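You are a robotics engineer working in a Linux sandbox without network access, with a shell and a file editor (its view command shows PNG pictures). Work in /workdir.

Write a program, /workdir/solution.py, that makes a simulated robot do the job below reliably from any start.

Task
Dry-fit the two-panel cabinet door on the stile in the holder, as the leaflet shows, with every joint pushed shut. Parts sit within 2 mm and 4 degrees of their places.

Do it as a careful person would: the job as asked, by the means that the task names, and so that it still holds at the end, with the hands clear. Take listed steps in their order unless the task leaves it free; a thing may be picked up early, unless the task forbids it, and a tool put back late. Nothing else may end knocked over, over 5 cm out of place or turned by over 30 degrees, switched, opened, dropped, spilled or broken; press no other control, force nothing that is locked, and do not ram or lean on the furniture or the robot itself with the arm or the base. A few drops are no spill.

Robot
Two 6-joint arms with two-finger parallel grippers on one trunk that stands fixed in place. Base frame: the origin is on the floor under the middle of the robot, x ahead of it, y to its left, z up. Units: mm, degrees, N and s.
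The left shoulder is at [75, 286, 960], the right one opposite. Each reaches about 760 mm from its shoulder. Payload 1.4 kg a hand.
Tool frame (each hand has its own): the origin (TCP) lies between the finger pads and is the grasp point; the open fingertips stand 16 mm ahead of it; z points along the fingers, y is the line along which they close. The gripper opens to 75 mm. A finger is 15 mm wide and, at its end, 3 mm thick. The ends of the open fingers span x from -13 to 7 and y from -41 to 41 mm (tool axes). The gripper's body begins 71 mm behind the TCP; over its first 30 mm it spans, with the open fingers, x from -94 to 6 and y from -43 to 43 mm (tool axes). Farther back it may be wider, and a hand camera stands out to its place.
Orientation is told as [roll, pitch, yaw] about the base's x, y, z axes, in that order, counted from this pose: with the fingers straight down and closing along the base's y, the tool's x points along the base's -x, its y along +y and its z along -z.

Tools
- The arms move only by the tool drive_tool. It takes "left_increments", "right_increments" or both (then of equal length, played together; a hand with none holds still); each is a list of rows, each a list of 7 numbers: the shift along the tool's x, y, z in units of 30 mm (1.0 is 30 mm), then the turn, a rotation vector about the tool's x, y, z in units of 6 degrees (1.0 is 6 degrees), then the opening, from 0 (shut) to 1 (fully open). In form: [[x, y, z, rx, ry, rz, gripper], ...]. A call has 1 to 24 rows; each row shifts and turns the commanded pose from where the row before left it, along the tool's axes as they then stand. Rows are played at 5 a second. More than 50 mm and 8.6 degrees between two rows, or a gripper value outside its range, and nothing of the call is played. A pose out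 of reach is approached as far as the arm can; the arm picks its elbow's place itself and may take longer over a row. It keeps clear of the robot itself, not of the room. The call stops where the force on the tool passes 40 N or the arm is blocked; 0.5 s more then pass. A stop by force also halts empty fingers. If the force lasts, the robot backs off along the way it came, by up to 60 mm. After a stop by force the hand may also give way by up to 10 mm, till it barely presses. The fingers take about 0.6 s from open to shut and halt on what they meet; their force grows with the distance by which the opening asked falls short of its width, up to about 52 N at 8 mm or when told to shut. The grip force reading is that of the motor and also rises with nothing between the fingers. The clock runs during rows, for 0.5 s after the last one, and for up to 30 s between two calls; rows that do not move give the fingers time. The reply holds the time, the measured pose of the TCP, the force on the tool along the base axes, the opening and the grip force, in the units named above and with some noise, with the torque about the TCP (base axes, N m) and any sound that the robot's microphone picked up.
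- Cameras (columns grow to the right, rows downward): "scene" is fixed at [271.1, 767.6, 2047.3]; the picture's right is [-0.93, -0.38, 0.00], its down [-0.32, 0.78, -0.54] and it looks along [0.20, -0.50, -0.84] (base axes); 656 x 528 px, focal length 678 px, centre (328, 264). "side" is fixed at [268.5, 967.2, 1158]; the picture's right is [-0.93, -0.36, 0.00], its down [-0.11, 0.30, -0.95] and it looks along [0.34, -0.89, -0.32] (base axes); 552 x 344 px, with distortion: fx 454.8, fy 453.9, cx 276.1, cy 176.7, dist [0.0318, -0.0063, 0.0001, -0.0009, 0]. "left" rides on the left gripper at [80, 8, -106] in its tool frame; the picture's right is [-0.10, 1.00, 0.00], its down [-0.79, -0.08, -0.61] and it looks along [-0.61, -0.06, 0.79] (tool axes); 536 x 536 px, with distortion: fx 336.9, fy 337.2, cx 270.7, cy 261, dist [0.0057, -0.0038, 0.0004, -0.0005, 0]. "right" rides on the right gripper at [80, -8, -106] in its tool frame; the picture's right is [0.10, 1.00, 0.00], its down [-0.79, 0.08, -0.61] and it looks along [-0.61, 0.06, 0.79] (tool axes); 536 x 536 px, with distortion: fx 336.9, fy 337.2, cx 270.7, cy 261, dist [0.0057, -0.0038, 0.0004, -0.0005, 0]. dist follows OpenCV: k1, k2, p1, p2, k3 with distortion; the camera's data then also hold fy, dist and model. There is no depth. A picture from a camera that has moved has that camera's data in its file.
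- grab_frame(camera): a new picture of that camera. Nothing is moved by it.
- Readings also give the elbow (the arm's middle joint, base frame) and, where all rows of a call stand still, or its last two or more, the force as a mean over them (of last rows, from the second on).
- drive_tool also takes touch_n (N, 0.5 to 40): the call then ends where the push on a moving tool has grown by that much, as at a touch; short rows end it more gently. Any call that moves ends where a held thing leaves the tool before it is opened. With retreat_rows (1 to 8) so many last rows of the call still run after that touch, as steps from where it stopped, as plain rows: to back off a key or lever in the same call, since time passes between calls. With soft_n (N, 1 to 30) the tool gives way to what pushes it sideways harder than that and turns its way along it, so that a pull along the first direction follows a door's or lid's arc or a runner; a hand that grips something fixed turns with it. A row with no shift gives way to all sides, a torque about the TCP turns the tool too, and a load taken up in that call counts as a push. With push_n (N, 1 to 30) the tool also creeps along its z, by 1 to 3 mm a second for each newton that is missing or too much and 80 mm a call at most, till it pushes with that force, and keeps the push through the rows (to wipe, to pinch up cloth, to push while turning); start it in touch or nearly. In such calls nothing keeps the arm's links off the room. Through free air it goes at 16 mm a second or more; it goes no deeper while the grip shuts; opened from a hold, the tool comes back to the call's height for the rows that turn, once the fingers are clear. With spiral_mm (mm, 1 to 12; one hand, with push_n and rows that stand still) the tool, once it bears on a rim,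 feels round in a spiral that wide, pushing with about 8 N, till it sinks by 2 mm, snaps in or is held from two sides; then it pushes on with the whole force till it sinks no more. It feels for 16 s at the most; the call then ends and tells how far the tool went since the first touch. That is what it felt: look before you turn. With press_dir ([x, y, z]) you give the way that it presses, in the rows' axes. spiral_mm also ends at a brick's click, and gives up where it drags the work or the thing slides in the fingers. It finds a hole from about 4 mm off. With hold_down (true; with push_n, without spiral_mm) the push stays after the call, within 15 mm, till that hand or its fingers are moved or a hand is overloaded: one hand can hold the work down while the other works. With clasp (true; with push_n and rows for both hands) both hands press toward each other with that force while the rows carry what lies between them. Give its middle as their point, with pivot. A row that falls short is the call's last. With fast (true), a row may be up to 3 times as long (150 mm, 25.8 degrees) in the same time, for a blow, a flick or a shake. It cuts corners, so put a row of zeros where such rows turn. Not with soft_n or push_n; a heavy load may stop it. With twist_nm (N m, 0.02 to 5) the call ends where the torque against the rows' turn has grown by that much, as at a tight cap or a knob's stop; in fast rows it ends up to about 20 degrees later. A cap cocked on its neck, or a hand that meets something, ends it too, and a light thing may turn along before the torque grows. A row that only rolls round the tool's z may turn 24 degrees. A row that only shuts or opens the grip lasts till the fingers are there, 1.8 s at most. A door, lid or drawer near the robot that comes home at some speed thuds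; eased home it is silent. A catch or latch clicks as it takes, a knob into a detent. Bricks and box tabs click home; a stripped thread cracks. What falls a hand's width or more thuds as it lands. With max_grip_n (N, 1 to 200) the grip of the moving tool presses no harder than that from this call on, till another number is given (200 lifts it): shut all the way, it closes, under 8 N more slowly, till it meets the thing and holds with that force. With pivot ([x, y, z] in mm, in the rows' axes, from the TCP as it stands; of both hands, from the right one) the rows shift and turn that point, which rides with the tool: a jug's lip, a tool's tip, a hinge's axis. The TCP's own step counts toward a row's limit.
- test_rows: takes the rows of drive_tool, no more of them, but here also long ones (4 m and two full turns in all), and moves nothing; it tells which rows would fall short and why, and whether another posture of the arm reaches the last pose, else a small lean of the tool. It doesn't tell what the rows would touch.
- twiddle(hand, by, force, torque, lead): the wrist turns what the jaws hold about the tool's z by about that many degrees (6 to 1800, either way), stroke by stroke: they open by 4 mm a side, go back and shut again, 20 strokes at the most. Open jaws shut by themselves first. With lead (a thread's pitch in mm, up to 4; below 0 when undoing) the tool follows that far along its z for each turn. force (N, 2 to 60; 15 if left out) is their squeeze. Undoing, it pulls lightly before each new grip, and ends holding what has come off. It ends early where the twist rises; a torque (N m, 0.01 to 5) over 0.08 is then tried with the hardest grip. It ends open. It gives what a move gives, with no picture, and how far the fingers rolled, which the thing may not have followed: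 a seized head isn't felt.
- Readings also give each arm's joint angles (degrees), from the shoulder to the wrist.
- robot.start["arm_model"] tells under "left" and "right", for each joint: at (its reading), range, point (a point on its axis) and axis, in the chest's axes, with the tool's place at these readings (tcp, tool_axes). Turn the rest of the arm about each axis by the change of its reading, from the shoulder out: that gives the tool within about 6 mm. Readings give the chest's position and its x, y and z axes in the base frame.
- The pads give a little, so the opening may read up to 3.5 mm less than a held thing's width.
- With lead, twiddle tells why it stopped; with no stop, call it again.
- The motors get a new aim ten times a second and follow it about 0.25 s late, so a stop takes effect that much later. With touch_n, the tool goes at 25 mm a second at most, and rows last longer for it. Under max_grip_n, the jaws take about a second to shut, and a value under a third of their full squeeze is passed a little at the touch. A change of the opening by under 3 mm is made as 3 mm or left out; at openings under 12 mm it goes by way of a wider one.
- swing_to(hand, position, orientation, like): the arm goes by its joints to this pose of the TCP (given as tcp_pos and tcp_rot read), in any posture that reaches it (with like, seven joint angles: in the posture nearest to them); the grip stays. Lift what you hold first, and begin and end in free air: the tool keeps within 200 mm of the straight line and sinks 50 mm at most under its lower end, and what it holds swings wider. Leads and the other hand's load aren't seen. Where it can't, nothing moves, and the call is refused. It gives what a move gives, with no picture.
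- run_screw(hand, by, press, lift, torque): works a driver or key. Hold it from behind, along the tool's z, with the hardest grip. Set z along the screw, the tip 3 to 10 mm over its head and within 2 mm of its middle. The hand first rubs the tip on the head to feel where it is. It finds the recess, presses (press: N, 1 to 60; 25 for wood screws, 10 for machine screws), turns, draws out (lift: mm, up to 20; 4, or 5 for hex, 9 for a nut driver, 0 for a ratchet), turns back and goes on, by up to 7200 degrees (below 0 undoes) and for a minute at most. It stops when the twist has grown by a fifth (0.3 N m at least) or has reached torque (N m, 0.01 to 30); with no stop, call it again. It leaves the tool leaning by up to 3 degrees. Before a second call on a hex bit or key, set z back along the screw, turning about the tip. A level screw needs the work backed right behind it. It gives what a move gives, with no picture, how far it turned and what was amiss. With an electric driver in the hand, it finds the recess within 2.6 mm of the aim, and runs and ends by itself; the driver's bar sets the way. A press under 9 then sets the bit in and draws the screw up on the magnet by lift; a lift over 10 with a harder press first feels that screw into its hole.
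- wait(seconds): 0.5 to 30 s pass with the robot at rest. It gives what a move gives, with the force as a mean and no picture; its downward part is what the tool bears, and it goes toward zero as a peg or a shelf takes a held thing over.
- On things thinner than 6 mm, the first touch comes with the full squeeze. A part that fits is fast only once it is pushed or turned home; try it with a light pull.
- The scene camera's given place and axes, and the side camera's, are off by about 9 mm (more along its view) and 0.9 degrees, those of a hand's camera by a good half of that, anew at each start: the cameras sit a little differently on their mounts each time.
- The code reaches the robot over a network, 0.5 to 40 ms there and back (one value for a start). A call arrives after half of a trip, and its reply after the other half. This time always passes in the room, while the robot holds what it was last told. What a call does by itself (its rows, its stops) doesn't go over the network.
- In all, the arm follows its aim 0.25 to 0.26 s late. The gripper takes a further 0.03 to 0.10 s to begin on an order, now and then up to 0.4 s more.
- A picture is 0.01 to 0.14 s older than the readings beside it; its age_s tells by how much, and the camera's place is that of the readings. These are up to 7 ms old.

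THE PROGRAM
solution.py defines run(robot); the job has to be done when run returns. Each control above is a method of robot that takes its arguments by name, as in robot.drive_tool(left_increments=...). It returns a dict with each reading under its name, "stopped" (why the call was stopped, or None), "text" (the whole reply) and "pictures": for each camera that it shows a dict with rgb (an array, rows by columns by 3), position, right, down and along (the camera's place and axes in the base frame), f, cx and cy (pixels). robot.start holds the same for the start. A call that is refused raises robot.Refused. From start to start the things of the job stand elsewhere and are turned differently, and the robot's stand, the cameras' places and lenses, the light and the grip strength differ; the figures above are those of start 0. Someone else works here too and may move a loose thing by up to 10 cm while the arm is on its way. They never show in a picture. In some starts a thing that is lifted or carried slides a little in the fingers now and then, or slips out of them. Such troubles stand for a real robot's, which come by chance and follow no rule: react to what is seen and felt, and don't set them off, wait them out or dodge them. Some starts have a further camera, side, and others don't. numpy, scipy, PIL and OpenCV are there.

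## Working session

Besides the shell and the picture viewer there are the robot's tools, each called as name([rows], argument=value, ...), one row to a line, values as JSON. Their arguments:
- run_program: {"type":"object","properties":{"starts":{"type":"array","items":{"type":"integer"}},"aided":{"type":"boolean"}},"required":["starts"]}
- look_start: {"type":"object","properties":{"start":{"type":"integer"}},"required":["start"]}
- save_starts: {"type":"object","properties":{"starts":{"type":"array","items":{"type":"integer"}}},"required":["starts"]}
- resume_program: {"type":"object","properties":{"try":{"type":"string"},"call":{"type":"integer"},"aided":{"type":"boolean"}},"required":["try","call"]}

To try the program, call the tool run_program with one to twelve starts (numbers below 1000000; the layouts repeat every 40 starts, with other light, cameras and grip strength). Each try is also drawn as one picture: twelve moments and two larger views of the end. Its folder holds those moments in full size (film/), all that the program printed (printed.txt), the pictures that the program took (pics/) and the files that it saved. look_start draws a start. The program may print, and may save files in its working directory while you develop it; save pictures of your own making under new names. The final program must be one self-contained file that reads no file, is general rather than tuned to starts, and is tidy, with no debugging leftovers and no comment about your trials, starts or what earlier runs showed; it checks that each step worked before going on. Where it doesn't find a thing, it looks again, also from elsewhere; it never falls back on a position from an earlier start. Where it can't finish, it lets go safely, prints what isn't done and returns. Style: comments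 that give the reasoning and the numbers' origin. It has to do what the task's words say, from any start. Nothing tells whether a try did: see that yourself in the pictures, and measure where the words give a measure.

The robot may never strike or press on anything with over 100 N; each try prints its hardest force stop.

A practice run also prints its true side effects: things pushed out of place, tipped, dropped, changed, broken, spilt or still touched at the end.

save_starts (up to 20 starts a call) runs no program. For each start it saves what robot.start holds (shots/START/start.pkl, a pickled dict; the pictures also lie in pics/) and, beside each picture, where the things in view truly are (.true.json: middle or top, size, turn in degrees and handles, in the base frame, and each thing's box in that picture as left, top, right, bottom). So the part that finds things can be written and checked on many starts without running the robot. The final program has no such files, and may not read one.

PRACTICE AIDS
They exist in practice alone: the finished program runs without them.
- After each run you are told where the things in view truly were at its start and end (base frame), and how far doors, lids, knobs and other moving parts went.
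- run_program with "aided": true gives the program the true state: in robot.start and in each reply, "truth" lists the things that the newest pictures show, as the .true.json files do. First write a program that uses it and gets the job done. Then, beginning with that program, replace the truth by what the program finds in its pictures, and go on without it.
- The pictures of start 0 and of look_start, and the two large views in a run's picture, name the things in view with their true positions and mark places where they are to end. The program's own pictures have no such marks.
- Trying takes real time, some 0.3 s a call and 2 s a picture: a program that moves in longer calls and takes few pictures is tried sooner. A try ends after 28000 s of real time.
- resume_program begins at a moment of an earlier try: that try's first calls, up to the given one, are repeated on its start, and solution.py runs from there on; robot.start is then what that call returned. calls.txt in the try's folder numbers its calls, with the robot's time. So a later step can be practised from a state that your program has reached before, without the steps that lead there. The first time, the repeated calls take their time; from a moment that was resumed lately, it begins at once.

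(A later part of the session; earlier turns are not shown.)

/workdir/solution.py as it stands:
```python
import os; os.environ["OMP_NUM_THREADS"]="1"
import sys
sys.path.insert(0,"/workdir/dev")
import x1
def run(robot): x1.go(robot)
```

```bash
cd /workdir; ls; wc -l src/*; cat dev/stub.py; cat dev/build.py
```

```text
dev
ev
mo
pics
rs
runs
shots
solution.py
src
start0
trc
     8 src/0_header.txt
    99 src/a_geometry.py
   183 src/b_shapes.py
   248 src/c_vision.py
   159 src/d_hand.py
   289 src/e_arm.py
   203 src/f_parts.py
   391 src/g_cell.py
   232 src/h_plan.py
   372 src/i_skills.py
   468 src/j_fitting.py
   416 src/k_finding.py
   144 src/l_job.py
  3212 total
import os; os.environ['OMP_NUM_THREADS']='1'
import sys; sys.path.insert(0,'/workdir/dev')
import hook
hook.LIMIT[0]=9
def run(robot): hook.go(robot)
"""src/*.py -> one file without the development statements"""
import ast,glob,sys,re
src=open('/workdir/src/0_header.txt').read()+''.join(open(f).read() for f in sorted(glob.glob('/workdir/src/[a-z]_*.py')))
DEV={'say','show','log_lag'}
def isdev(n):
    if isinstance(n,ast.Expr) and isinstance(n.value,ast.Call) and getattr(n.value.func,'id','') in DEV: return True
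    return isinstance(n,ast.If) and not n.orelse and all(isdev(b) for b in n.body)
lines=src.split('\n'); drop=set()
for n in ast.walk(ast.parse(src)):
    if isinstance(n,ast.stmt) and isdev(n): drop|=set(range(n.lineno-1,n.end_lineno))
drop|={i for i,l in enumerate(lines) if l.rstrip().endswith('# dev')}
out='\n'.join(l for i,l in enumerate(lines) if i not in drop).replace('except NoWay as e:','except NoWay:')
tree=ast.parse(out)
# names that are used but never defined, and defined but never used
import builtins
used={n.id for n in ast.walk(tree) if isinstance(n,ast.Name) and isinstance(n.ctx,ast.Load)}|{n.attr for n in ast.walk(tree) if isinstance(n,ast.Attribute) and isinstance(n.ctx,ast.Load)}
names={n.id for n in ast.walk(tree) if isinstance(n,ast.Name) and isinstance(n.ctx,ast.Load)}
defined={n.id for n in ast.walk(tree) if isinstance(n,ast.Name) and not isinstance(n.ctx,ast.Load)}|{n.name for n in ast.walk(tree) if isinstance(n,(ast.FunctionDef,ast.ClassDef))}|{n.arg for n in ast.walk(tree) if isinstance(n,ast.arg)}|{(a.asname or a.name).split('.')[0] for n in ast.walk(tree) if isinstance(n,(ast.Import,ast.ImportFrom)) for a in n.names}|{n.name for n in ast.walk(tree) if isinstance(n,ast.ExceptHandler)}
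print('undefined',names-defined-set(dir(builtins))); print('unused',defined-used-{'run','_',None,'__init__','__getitem__'})
for f in ast.walk(tree):
    if isinstance(f,ast.FunctionDef):
        st={n.id for n in ast.walk(f) if isinstance(n,ast.Name) and not isinstance(n.ctx,ast.Load)}|{a.arg for a in f.args.args}; ld={n.id for n in ast.walk(f) if isinstance(n,ast.Name) and isinstance(n.ctx,ast.Load)}
        if st-ld-{'_','self'}: print('  unused in',f.name,st-ld-{'_','self'})
long=[i+1 for i,l in enumerate(out.split('\n')) if len(l)>105]; print(len(out.split('\n')),'lines; long:',len(long))
open(sys.argv[1] if len(sys.argv)>1 else '/workdir/solution.py','w').write(out)
```

```bash
cd /workdir; cat src/j_fitting.py
```

```text
# ---------------------------------------------------------------------------
# Putting a part into its seat, and pushing it home
# ---------------------------------------------------------------------------

SHUT = 0.9                              # a joint with a smaller gap (mm) is taken as shut
NEARLY = 1.4                            # the last pushes on the upper stile shut such a gap below
FORCES = (18, 27, 35, 41)               # push fits take up to about 25 N; the robot stops at 40
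FLANK = np.array([5.4, 0, 2])           # on the straight side of the shut fingers
# What the pictures cannot resolve is searched for, a little way along and across the door.
SEARCH = ((0, 0), (0, 0), (0, 1.5), (0, -1.5), (1.5, 0), (-1.5, 0))
FEELING = (0, 2.2, -2.2, 4.4, -4.4)     # a groove catches a panel's edge from 1.9 mm off
DAB = 7.5                               # how far a panel is set in: its bevel takes 4 mm


class NoGroove(Setback):
    """A panel's corner has not found its groove."""


def look_at_joint(cell, freedom, least=0.42):
    """Both hand cameras look, so that neither has to judge a distance along its line of sight."""
    standing = cell.door and cell.door[0] not in freedom.members
    return cell.locate(cell.arms, [freedom] + (cell.rocking() if standing else []), 16, least)


def lower_edge(arm, way):
    """The two ends of the held part's lower edge, in the tool's frame."""
    half, up = way.seat.kind.shape.half, np.sign(way.seat.T[2, 2])
    return apply(inv(way.flip @ arm.grasp), [(s * half[0], 0, -half[2] * up) for s in (-1, 1)])


def line_up(cell, arm, way, offset):
    """Brings the part's lower edge to just above where it goes in."""
    seat = way.seat
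    beyond = seat.kind.shape.half[1] * 0.65 if seat.wedge else 0
    for height in (7, 4, 4, 4, 4):
        views = look_at_joint(cell, cell.in_jaws(arm))
        if height == 7 and seat.kind.lopsided and groove_contrast(cell, views, arm.held) < -0.06:
            arm.grasp = TWIST @ arm.grasp
            arm.carry()
            raise Setback(f"the {arm.held.name} has its groove on the other side")
        goal = shift(*offset) @ way.tool(arm.grasp, seat.entry + height, way.tilt, beyond)
        ends = lower_edge(arm, way)
        off = apply(arm.tool(), ends) - apply(goal, ends)
        say('line', height, off.ravel())
        if height == 4 and norm(off[:, :2]).max() < 1.0 and np.abs(off[:, 2]).max() < 3:
            return
        arm.settle(goal, 0.8, points=ends)


def entered(cell, arm, seat, depth, within=8):
    """Looks whether the held part is so deep in its seat at both ends; beside it, it is 13 mm off."""
    look_at_joint(cell, cell.in_jaws(arm))
    misses = seat.misses(arm.held.T)
    say('entered', misses.ravel(), arm.force, np.array([cell.lean(r) for r in seat.rails]))
    return misses[:, 2].max() < seat.entry - depth and np.abs(misses[:, :2]).max() < within


def plug_in(cell, arm, way, offset):
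    """Lowers a part onto its tapered tenons; tells whether it went past their tips."""
    seat, part = way.seat, arm.held
    arm.move(shift(*offset) @ way.tool(arm.grasp, seat.entry - 3, 0), speed=3)
    say('down', seat.misses(part.T).ravel(), arm.force)
    if seat.misses(part.T)[:, 2].max() > seat.entry - 3.5:
        arm.shove(4, 6, sway=sway(seat))
    return entered(cell, arm, seat, 2)


def feel_for_groove(arm, corner, dabs, free):
    """Dabs a corner of the held panel down at one place after the other, until it sinks in."""
    for above, below in dabs:
        arm.settle(above, 0.9, 3, [corner], free)
        say('above', (apply(arm.tool(), corner) - apply(above, corner)))
        for force in (0, 1.2):          # on its bevel it needs a little push
            arm.move(below, speed=3, force=-force * Z, point=corner)
            sunk = DAB + (apply(below, corner) - apply(arm.tool(), corner))[2]
            say('dab', force, (apply(arm.tool(), corner) - apply(below, corner)), arm.force)
            if not 1.2 < sunk < 4.5:
                break
        if sunk > 3:
            return below
        arm.move(above, speed=4)
    raise NoGroove


def corners_in(cell, arm, way, offset):
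    """Sets a panel's corners into their grooves one after the other, as each rail sways by itself."""
    ends, level = lower_edge(arm, way), shift(*offset) @ way.tool(arm.grasp, way.seat.entry, way.lean)
    choices = []
    for (first, second), cant in itertools.product((ends, ends[::-1]), (7, 4.5, 0)):
        low = apply(level, first)
        along = unit(apply(level, second) - low)
        canted = tipped(level, np.cross(along, Z), cant, low)
        cost = strain(arm, shift(z=[[4], [-DAB]]) @ canted, arm.width, cell.obstacles(arm.held))[0]
        choices.append((min(cost, 2) - cant / 7, first, second, low, along, canted))
    _, first, second, low, along, canted = min(choices, key=lambda choice: choice[0])
    say('cant', np.array([c[0] for c in choices]))
    # Each corner comes down a little inward, clear of the floor of its groove, and along the
    # panel's lean, so that its face clears the groove's near wall.
    slope = min(way.lean / 24, 0.9) * np.array([0.5, 1.5])
    sunk = feel_for_groove(arm, first, [shift(*1.8 * along) @ shift(across + slope, 0, [4, -DAB]) @ canted
                                        for across in FEELING], True)
    motion = shift(*-2.8 * along) @ sunk @ inv(canted)
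    feel_for_groove(arm, second, [
        tipped(motion @ np.array([canted, level]), np.cross(along, X),
               (across + slope - slope[1])[:, None] / 121 / DEG, apply(motion, low))
        for across in FEELING], False)


def sink_in(cell, arm, way):
    """Sets a panel deeper into its grooves' mouth, so that it cannot jump out when it is let go.

    It binds the sooner, the more it leans against the rails. So these are drawn along toward the
    robot, and it is righted as far as the arm reaches.
    """
    seat, drawn = way.seat, min(way.lean, 4.5)
    for lean in np.linspace(drawn, way.lean, 10):
        depth = min(4.5 + 0.9 / np.tan(max(lean - drawn, 1) * DEG), 14)     # bevel, and 0.9 mm of play
        goal = shift(-120 * drawn * DEG, 0, 14 - depth) @ way.tool(arm.grasp, seat.entry - 14, lean)
        if arm.solve(goal)[1] > 5:
            break
    arm.move(goal, speed=2, force=-0.7 * Z)
    for rail in seat.rails:
        cell.set_lean(rail, drawn)
    if inside := entered(cell, arm, seat, 4 - way.lean / 15, 7):
        way.hold = seat.misses(arm.held.T)[:, 2].max()
    say('sunk in', lean, depth, way.hold, log6(inv(goal) @ arm.tool()))
    return inside


def slide_in(cell, arm, way, offset):
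    """Lowers a panel past its bevel into both grooves, and then on as far as the hand can go."""
    seat = way.seat
    try:
        corners_in(cell, arm, way, offset)
    except (NoGroove, NoWay):
        return False
    if not entered(cell, arm, seat, 4 - way.lean / 15, 5):
        return False
    if way.hold > seat.entry - 14:
        return sink_in(cell, arm, way)
    for heights in np.split(np.linspace(seat.entry - 14, way.hold, 10), [2, 4]):
        arm.through([arm.solve(way.tool(arm.grasp, height, 0))[0] for height in heights], 8)
        say('slid', seat.misses(arm.held.T).ravel(), arm.force)
        height = seat.misses(arm.held.T)[:, 2].max()
        if height > heights[-1] + 8:    # the hand cants it; let go, it goes on by itself
            way.hold = min(height, seat.entry - 7.5)
            arm.move(way.tool(arm.grasp, way.hold, 0), speed=3)
            return entered(cell, arm, seat, 4, 5)
    return True


def stand_up(arm, way):
    """Rights a part that leans in the mouth of its seat, so that it slides home.

    For that the jaws open to a loose fork: it need not be in line with the part, so it gets farther.
    """
    part, upright = arm.held, shift(z=way.hold) @ way.tool(arm.grasp, 0, -1)
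    angles, near_tip = np.arange(0, 41, 5), apply(upright, 16 * Z) - X * arm.gripped / 2
    forks = 5 + arm.gripped * np.cos(angles * DEG) + (part.kind.way_out(arm.grasp) - 10) * np.sin(angles * DEG)
    goals = (tipped(upright, unit(np.cross(upright[:3, 2], X)), angles[:, None], near_tip)
             @ shift(y=(forks - arm.gripped) / 2 * np.sign(upright[0, 1])))
    best = np.argmax(np.minimum(arm.solve(goals)[1], 10))
    arm.relax()
    arm.held, part.T = None, shift(z=way.hold) @ way.seat.upright @ way.flip
    arm.jaws(forks[best])
    arm.move(goals[best], speed=3)
    say('stood up', angles[best], forks[best], log6(inv(goals[best]) @ arm.tool()), arm.solve(goals[best])[1])


def release(arm, way):
    """A panel drops out of the way by itself; from other parts the hand draws back."""
    part = arm.held
    if part.shape is PANEL and way.hold > way.seat.entry - 20:
        stand_up(arm, way)
    else:
        arm.relax()
    arm.held = None
    if part.shape is PANEL:
        arm.jaws(50)
    else:
        draw_back(arm, part)


def wedge_in(cell, arm, way, offset):
    """Sets the tilted stile's foot into the holder, draws it against the blocks and rights it.

    The arm is too soft to press by overshooting, so it is told the forces: down, and to the side.
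    """
    seat, ends = way.seat, lower_edge(arm, way)

    def go(stages, down, aside):
        path, _ = arm.solve(np.array([shift(*offset) @ way.tool(arm.grasp, seat.entry - depth, tilt, beyond)
                                      for depth, tilt, beyond in stages]))
        arm.through(list(path), 8, force=aside * way.toward - down * Z, point=ends.mean(0))
        say('wedge', np.array(stages[-1]), seat.misses(arm.held.T).ravel(), arm.force, arm.width)

    go([(2, way.tilt, 0.65 * seat.kind.shape.half[1])], 1, 0)
    go([(3, way.tilt, 0)], 2, 3)
    go([(4, tilt, 0) for tilt in np.linspace(way.tilt, way.lean, 4)], 1, 1.5)
    depth = min(seat.entry - way.hold, 10)
    go([(7, way.lean, 0), (depth, way.lean, 0)], *(1.5, 1) if way.lean else (0, 0))
    if not entered(cell, arm, seat, 3, 5):
        return False
    # The end blocks are lower than those at the sides, and leave a millimetre of play.
    offset = offset * Y
    arm.settle(shift(*offset) @ way.tool(arm.grasp, seat.entry - depth, way.lean), 0.7, points=ends,
               free=False)
    if way.lean:                        # let go with both lower edges in, it rights itself
        return True
    go([(15, 0, 0), (21, 0, 0)], 0, 0)
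    if not entered(cell, arm, seat, 16, 5):
        return False
    go([(seat.entry, 0, 0)], 0, 0)
    return True


def sway(seat):
    """How much a push may swing across the door: a fraction of a newton tips the rails."""
    return 0.25 if seat.rails else 1.0


def coaxing(seat, part):
    """The sideways force that frees a loose fit: toward its lower end, and against its tilt."""
    ends, up = seat.misses(part.T)[:, 2], part.T[:3, 2] * np.sign(part.T[2, 2])
    force = seat.T[:3, 0] * np.clip((ends[0] - ends[1]) / 2, -4, 4) - X * np.clip(40 * up[0], -3, 3)
    return 0 * Z if seat.joints or seat.rails else force


def push_home(cell, arm, way):
    """Pushes a gripped part down to where it is to be let go, unless it slides in the jaws."""
    seat, part, grasp = way.seat, arm.held, arm.grasp
    for count, force in enumerate(seat.pushes):
        gap = seat.misses(part.T)[:, 2].max() - way.hold
        if gap < SHUT + count / 2 or norm(log6(inv(grasp) @ arm.grasp)[:3]) > 3.5:
            break
        arm.shove(min(gap, 14), force, aside=coaxing(seat, part), sway=sway(seat))
        say('push', force, seat.misses(part.T).ravel(), arm.force, 'give %.1f' % arm.give(arm.q))
        look_at_joint(cell, cell.in_jaws(arm, 3))
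        say('   seen', seat.misses(part.T).ravel(), log6(inv(grasp) @ arm.grasp), np.array([cell.lean(r) for r in seat.rails]))
    # A rail can swivel on its tenon; it is left square, for the panels' sake. Others are left upright.
    if seat.rails and abs(cell.lean(seat.rails[0])) > 1.5:
        arm.move(seat.upright @ inv(seat.T) @ arm.tool(), speed=3)
    askew = log6(inv(seat.T @ way.flip) @ part.T)[5] * part.T[2, 2]
    if abs(askew) > 1.2 and part.name == "rail":
        arm.move(about(part.T[:3, 3], rz(-askew)) @ arm.tool(), speed=3)
        say('square', askew, log6(inv(seat.T @ way.flip) @ part.T))


def in_seat(seat, part, mm):
    """A part in its seat can slide up and down, rock a little, and has some play."""
    half = seat.kind.shape.half
    foot = part.T @ shift(z=(10 - half[2]) * np.sign(part.T[2, 2]))
    rock = min(1.5, mm / half[0] / DEG)
    return Freedom([part], foot, [0.5, 0.3, mm, 1.0, rock, min(1.0, 0.3 / half[0] / DEG)])


def follow_down(cell, way, part):
    """Finds a loose-fitting part that was let go: it may have slid home, part way, or not at all."""
    seat, perched = way.seat, part.T
    views = [cell.view(arm) for arm in cell.arms]
    cell.bodies.remove(part)
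    cell.look(cell.arms, cell.rocking() if cell.door else (), 24, views)
    cell.bodies.append(part)
    results = []
    for height in (None, *np.arange(0, seat.misses(perched)[:, 2].max() + 4, 8)):
        part.T = perched if height is None else seat.T @ shift(z=height) @ way.flip
        fit = Fit(views, [part], cell.bodies, [in_space(part, 3, 4) if height is None
                                               else in_seat(seat, part, 3)], 12)
        results.append((fit.evidence([part]) * (0.9 if height is None else 1), part.T))
    evidence, part.T = max(results, key=lambda result: result[0])
    say('followed', np.array([e for e, _ in results]), seat.misses(part.T).ravel())
    if evidence < 0:
        cell.lose(part)
        raise Setback(f"the {part.name} is gone from its seat")


def give_up_on(seat, part):
    """A part that sticks, or is perched on its seat, has to come out again."""
    part.jammed = max(seat.entry + 12 - seat.misses(part.T)[:, 2].min(), 12)
    raise Setback(f"the {seat.name} has not gone into its seat")


def fit_part(cell, plan, part):
    arm, way, seat = plan.arm, plan.way, plan.way.seat
    half = seat.kind.shape.half
    mouth = seat.T[:3, 3] + Z * (seat.entry - half[2])
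    cell.attend(arm, [way.tool(arm.grasp, seat.entry + 16, way.tilt), way.tool(arm.grasp, way.hold, way.lean)],
                mouth + corners((-half[0], 0, 3), (half[0], 0, 25)) @ cell.holder.T[:3, :3].T,
                part.shape is PANEL)
    insert = plug_in if seat.joints else wedge_in if seat.wedge else slide_in
    for along, across in SEARCH:
        offset = cell.holder.T[:3, :3] @ (along, across, 0)
        line_up(cell, arm, way, offset)
        above = arm.tool()
        if insert(cell, arm, way, offset):
            break
        arm.move(shift(z=above[2, 3] - arm.tool()[2, 3] + 3) @ arm.tool())
    else:
        raise Setback(f"the {part.name} does not go in")
    if not way.lean:
        with contextlib.suppress(Setback):
            push_home(cell, arm, way)
    release(arm, way)
    part.examined = True
    if not seat.joints:
        follow_down(cell, way, part)
        if seat.flip(part) is None:
            give_up_on(seat, part)
    cell.seat(seat, part, way.flip)


def press_pose(cell, arm, seat, point, force):
    """The cheapest way to set the shut fingers on a point, and the tool's point that bears."""
    part = seat.part
    heading, pitch, roll = grid(range(-90, 91, 15), [*range(0, 76, 6), 90], range(-90, 91, 30))
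    level = pitch == 90
    R = rz(heading) @ ry(-pitch) @ DOWN @ rz((roll - heading) * ~level)
    bearing = np.where(level[:, None], FLANK, lowest_tip(R))
    T = pose(R, point - (R @ bearing[..., None])[..., 0])
    q, leeway = arm.solve(np.array([shift(z=14) @ T, shift(z=-8) @ T]))
    # Closing across the door, the tips would be narrow enough to sink into a mortise.
    i = np.flatnonzero((leeway.min(0) > 8) & (np.abs(R[:, 0, 1]) < 0.75))
    gap = body_gap(arm.balls(q[1, i], 0), ARM_RADII, cell.obstacles(*cell.door))
    door = body_gap(arm.balls(q[0, i], 0), ARM_RADII, cell.door) - 10
    give = arm.give(q[1, i])
    # On a swaying, narrow edge only the level flank stays put, but it makes the arm very soft.
    skids = bool(seat.rails) * (part.shape.half[1] < 6 or force < 5) * 3 * np.abs(R[i, 0, 2])
    cost = np.full(len(T), np.inf)
    cost[i] = (np.where(level[i], 1.2, pitch[i] / 40 + skids) + np.abs(roll[i]) / 300 + give / 10
               + np.maximum(force - LONGEST_LEAD / give, 0) / 8
               + cramp(np.minimum(gap, 2 * door), leeway.min(0)[i]))
    best = cost.argmin()
    return cost[best], T[best], bearing[best]


def lowered(seat, part, x, by):
    """Where the part is if it has gone down at x; a long one then turns about its other end."""
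    if len(seat.joints) < 2 or not x:
        return shift(z=-by) @ part.T
    return part.T @ about(-x * X, ry(by / (2 * x) / DEG * np.sign(part.T[2, 2])))


def press(cell, seat, x, forces):
    """Presses on a part's top at x along it, harder and harder, until that joint has gone down.

    A door that leans is first drawn upright, by the friction of a light touch.
    """
    part = seat.part

    def spot(T=None):
        return apply(upward(part.T if T is None else T), (x, 0, part.shape.half[2]))

    def gap():
        return np.interp(x, part.shape.half[0] * np.array([-1, 1]), seat.misses(part.T)[:, 2])

    def look(mm):
        look_at_joint(cell, in_seat(seat, part, mm))
        part.T = seat.snap(part.T)

    def right_door():
        astray = (spot() - spot(seat.upright))[0]
        if seat.rails and abs(astray) > (4 if max(forces) > 1 else 1.5):
            arm.move(shift(-astray) @ arm.tool(), speed=3, force=-2 * Z, point=bearing)
            say('righted', astray)

    options = [(*press_pose(cell, arm, seat, spot(), np.median(forces)), arm) for arm in cell.arms]
    cost, T, bearing, arm = min(options, key=lambda option: option[0])
    if np.isinf(cost):
        raise NoWay("no hand reaches where the part has to be pressed")
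    start, stroke = gap(), 7 if seat.joints else 30
    cell.shut(arm)
    cell.attend(arm, [shift(z=14) @ T, T], spot() + corners((0, -25, 2), (0, 25, 20)))
    for height in (6, 3):
        look(1.5)
        T[:3, 3] = spot() - T[:3, :3] @ bearing
        arm.settle(shift(z=height) @ T, points=[bearing])
    arm.move(shift(z=-2) @ T, speed=3)
    for force in forces:
        right_door()
        before = apply(arm.tool(), bearing)[2]
        arm.shove(np.clip(gap(), 0, stroke), force, bearing, coaxing(seat, part), sway(seat))
        sunk = max(before - apply(arm.tool(), bearing)[2], 0)
        part.T = lowered(seat, part, x, np.clip(gap(), 0, sunk))
        look(1.5 + sunk / 2)
        astray = apply(arm.tool(), bearing) - spot()
        say('press', arm.name, x, force, 'give %.1f pitch %.0f sunk %.1f' % (arm.give(arm.q), angle_between(T[:3, 2], -Z), sunk), seat.misses(part.T).ravel(), astray, np.array([cell.lean(r) for r in seat.rails]))
        if gap() < max(SHUT, start - 7 if len(seat.joints) > 1 else 0) or norm(astray[:2]) > 7:
            break
    right_door()
    arm.move(shift(z=20) @ arm.tool())


def joggle(cell, seat):
    """Frees a panel, or the stile over it, where a corner has caught on the end of a stile's groove.

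    Pressing would only wedge it. It is pinched lightly, lifted, and let down swinging along the door.
    """
    part = seat.part
    options = [(*pick_options(cell, arm, part, 8), arm) for arm in cell.arms]
    costs, approaches, arm = min(options, key=lambda option: option[0].min())
    if np.isinf(costs.min()):
        raise NoWay(f"no hand can pinch the {seat.name}")
    grasp, approach = part.kind.grasps[costs.argmin()], approaches[costs.argmin()]
    say('joggle', arm.name, '%.1f' % costs.min(), log6(grasp.T), vars(approach))

    def goal():
        return approach.pose(arm, part, grasp)

    arm.jaws(approach.opening(grasp.width))
    cell.attend(arm, [goal() @ shift(z=-grasp.approach), goal()],
                apply(upward(part.T), corners((-50, -20, 2), (50, 20, 20)) + part.shape.half * Z), True)
    close_in(cell, arm, goal, grasp.approach, lambda mm: [in_seat(seat, part, 2), *cell.rocking()])
    heights = np.arange(12, -1, -1)
    path = shift(0, 2.5 * np.cos(np.pi * heights), heights) @ seat.T @ inv(part.T) @ arm.tool()
    arm.jaws(0, PINCHING)
    say('pinched', arm.width)
    arm.move(path[0], speed=3, force=part.kind.weight * Z)
    say('raised', log6(inv(path[0]) @ arm.tool()), true(cell, part.name))
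    arm.through(list(arm.solve(path[1:])[0]), 3, force=part.kind.weight * Z / 2)
    say('let down', log6(inv(path[-1]) @ arm.tool()), true(cell, part.name))
    part.T = seat.T @ shift(z=3 * seat.T[2, 2])
    arm.relax()
    arm.jaws(approach.opening(grasp.width))
    arm.move(arm.tool() @ shift(z=-grasp.approach))


def inspect(cell, seat):
    """Measures how far a part stands proud of its seat, looking from elsewhere if need be."""
    part = seat.part
    for arm in (None, *cell.arms):
        with contextlib.suppress(Setback):
            if arm:
                cell.watch(arm, apply(part.T, part.shape.vertices) + 3 * Z, fresh=[arm.q])
            look_at_joint(cell, in_seat(seat, part, 2.5), 0.65 if part.shape is STILE else 0.5)
            say('seated', seat.name, seat.misses(part.T).ravel(), np.array([cell.lean(r) for r in seat.rails]))
            if seat.flip(part) is not None:
                gaps, part.T = seat.gaps(part.T), seat.snap(part.T)
                return gaps
    cell.lose(part)
    raise Setback(f"the {part.name} is not in its seat")


def drive_home(cell, seat):
    """Presses on a part until all its joints are shut, and leaves the door upright.

    Tells the widest gap that is left. A panel has 3 mm of room under the upper stile. That stile
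    stands 150 mm above where the door leans from, so it may lean by about a degree only.
    """
    last = seat is cell.seats[-1]
    allowed = 2.5 if seat.kind is PANEL_KIND else SHUT if last else NEARLY
    for count in range(12 if last else 6):
        gaps = inspect(cell, seat)
        # The end of a groove is a ledge 8.6 mm high; all other joints here are loose fits.
        if len(seat.rails) > 1 and 4 < gaps.max() < 15 and count % 4 < 3:
            joggle(cell, seat)
        elif gaps.max() > allowed and not seat.joints:
            press(cell, seat, 0, (3, 5, 8))
        elif gaps.max() > allowed:
            # Pressed at an end, a stile may just see-saw about a tight joint in its middle.
            joint = 1 if last and count % 2 == 0 and gaps[1] > 2 else gaps.argmax()
            press(cell, seat, seat.joints[joint], FORCES)
        elif seat.rails and abs(np.mean([*map(cell.lean, seat.rails)])) > (1.0 if last else ASKEW):
            press(cell, seat, 0, [1])
        else:
            return gaps.max()
    return inspect(cell, seat).max()
```

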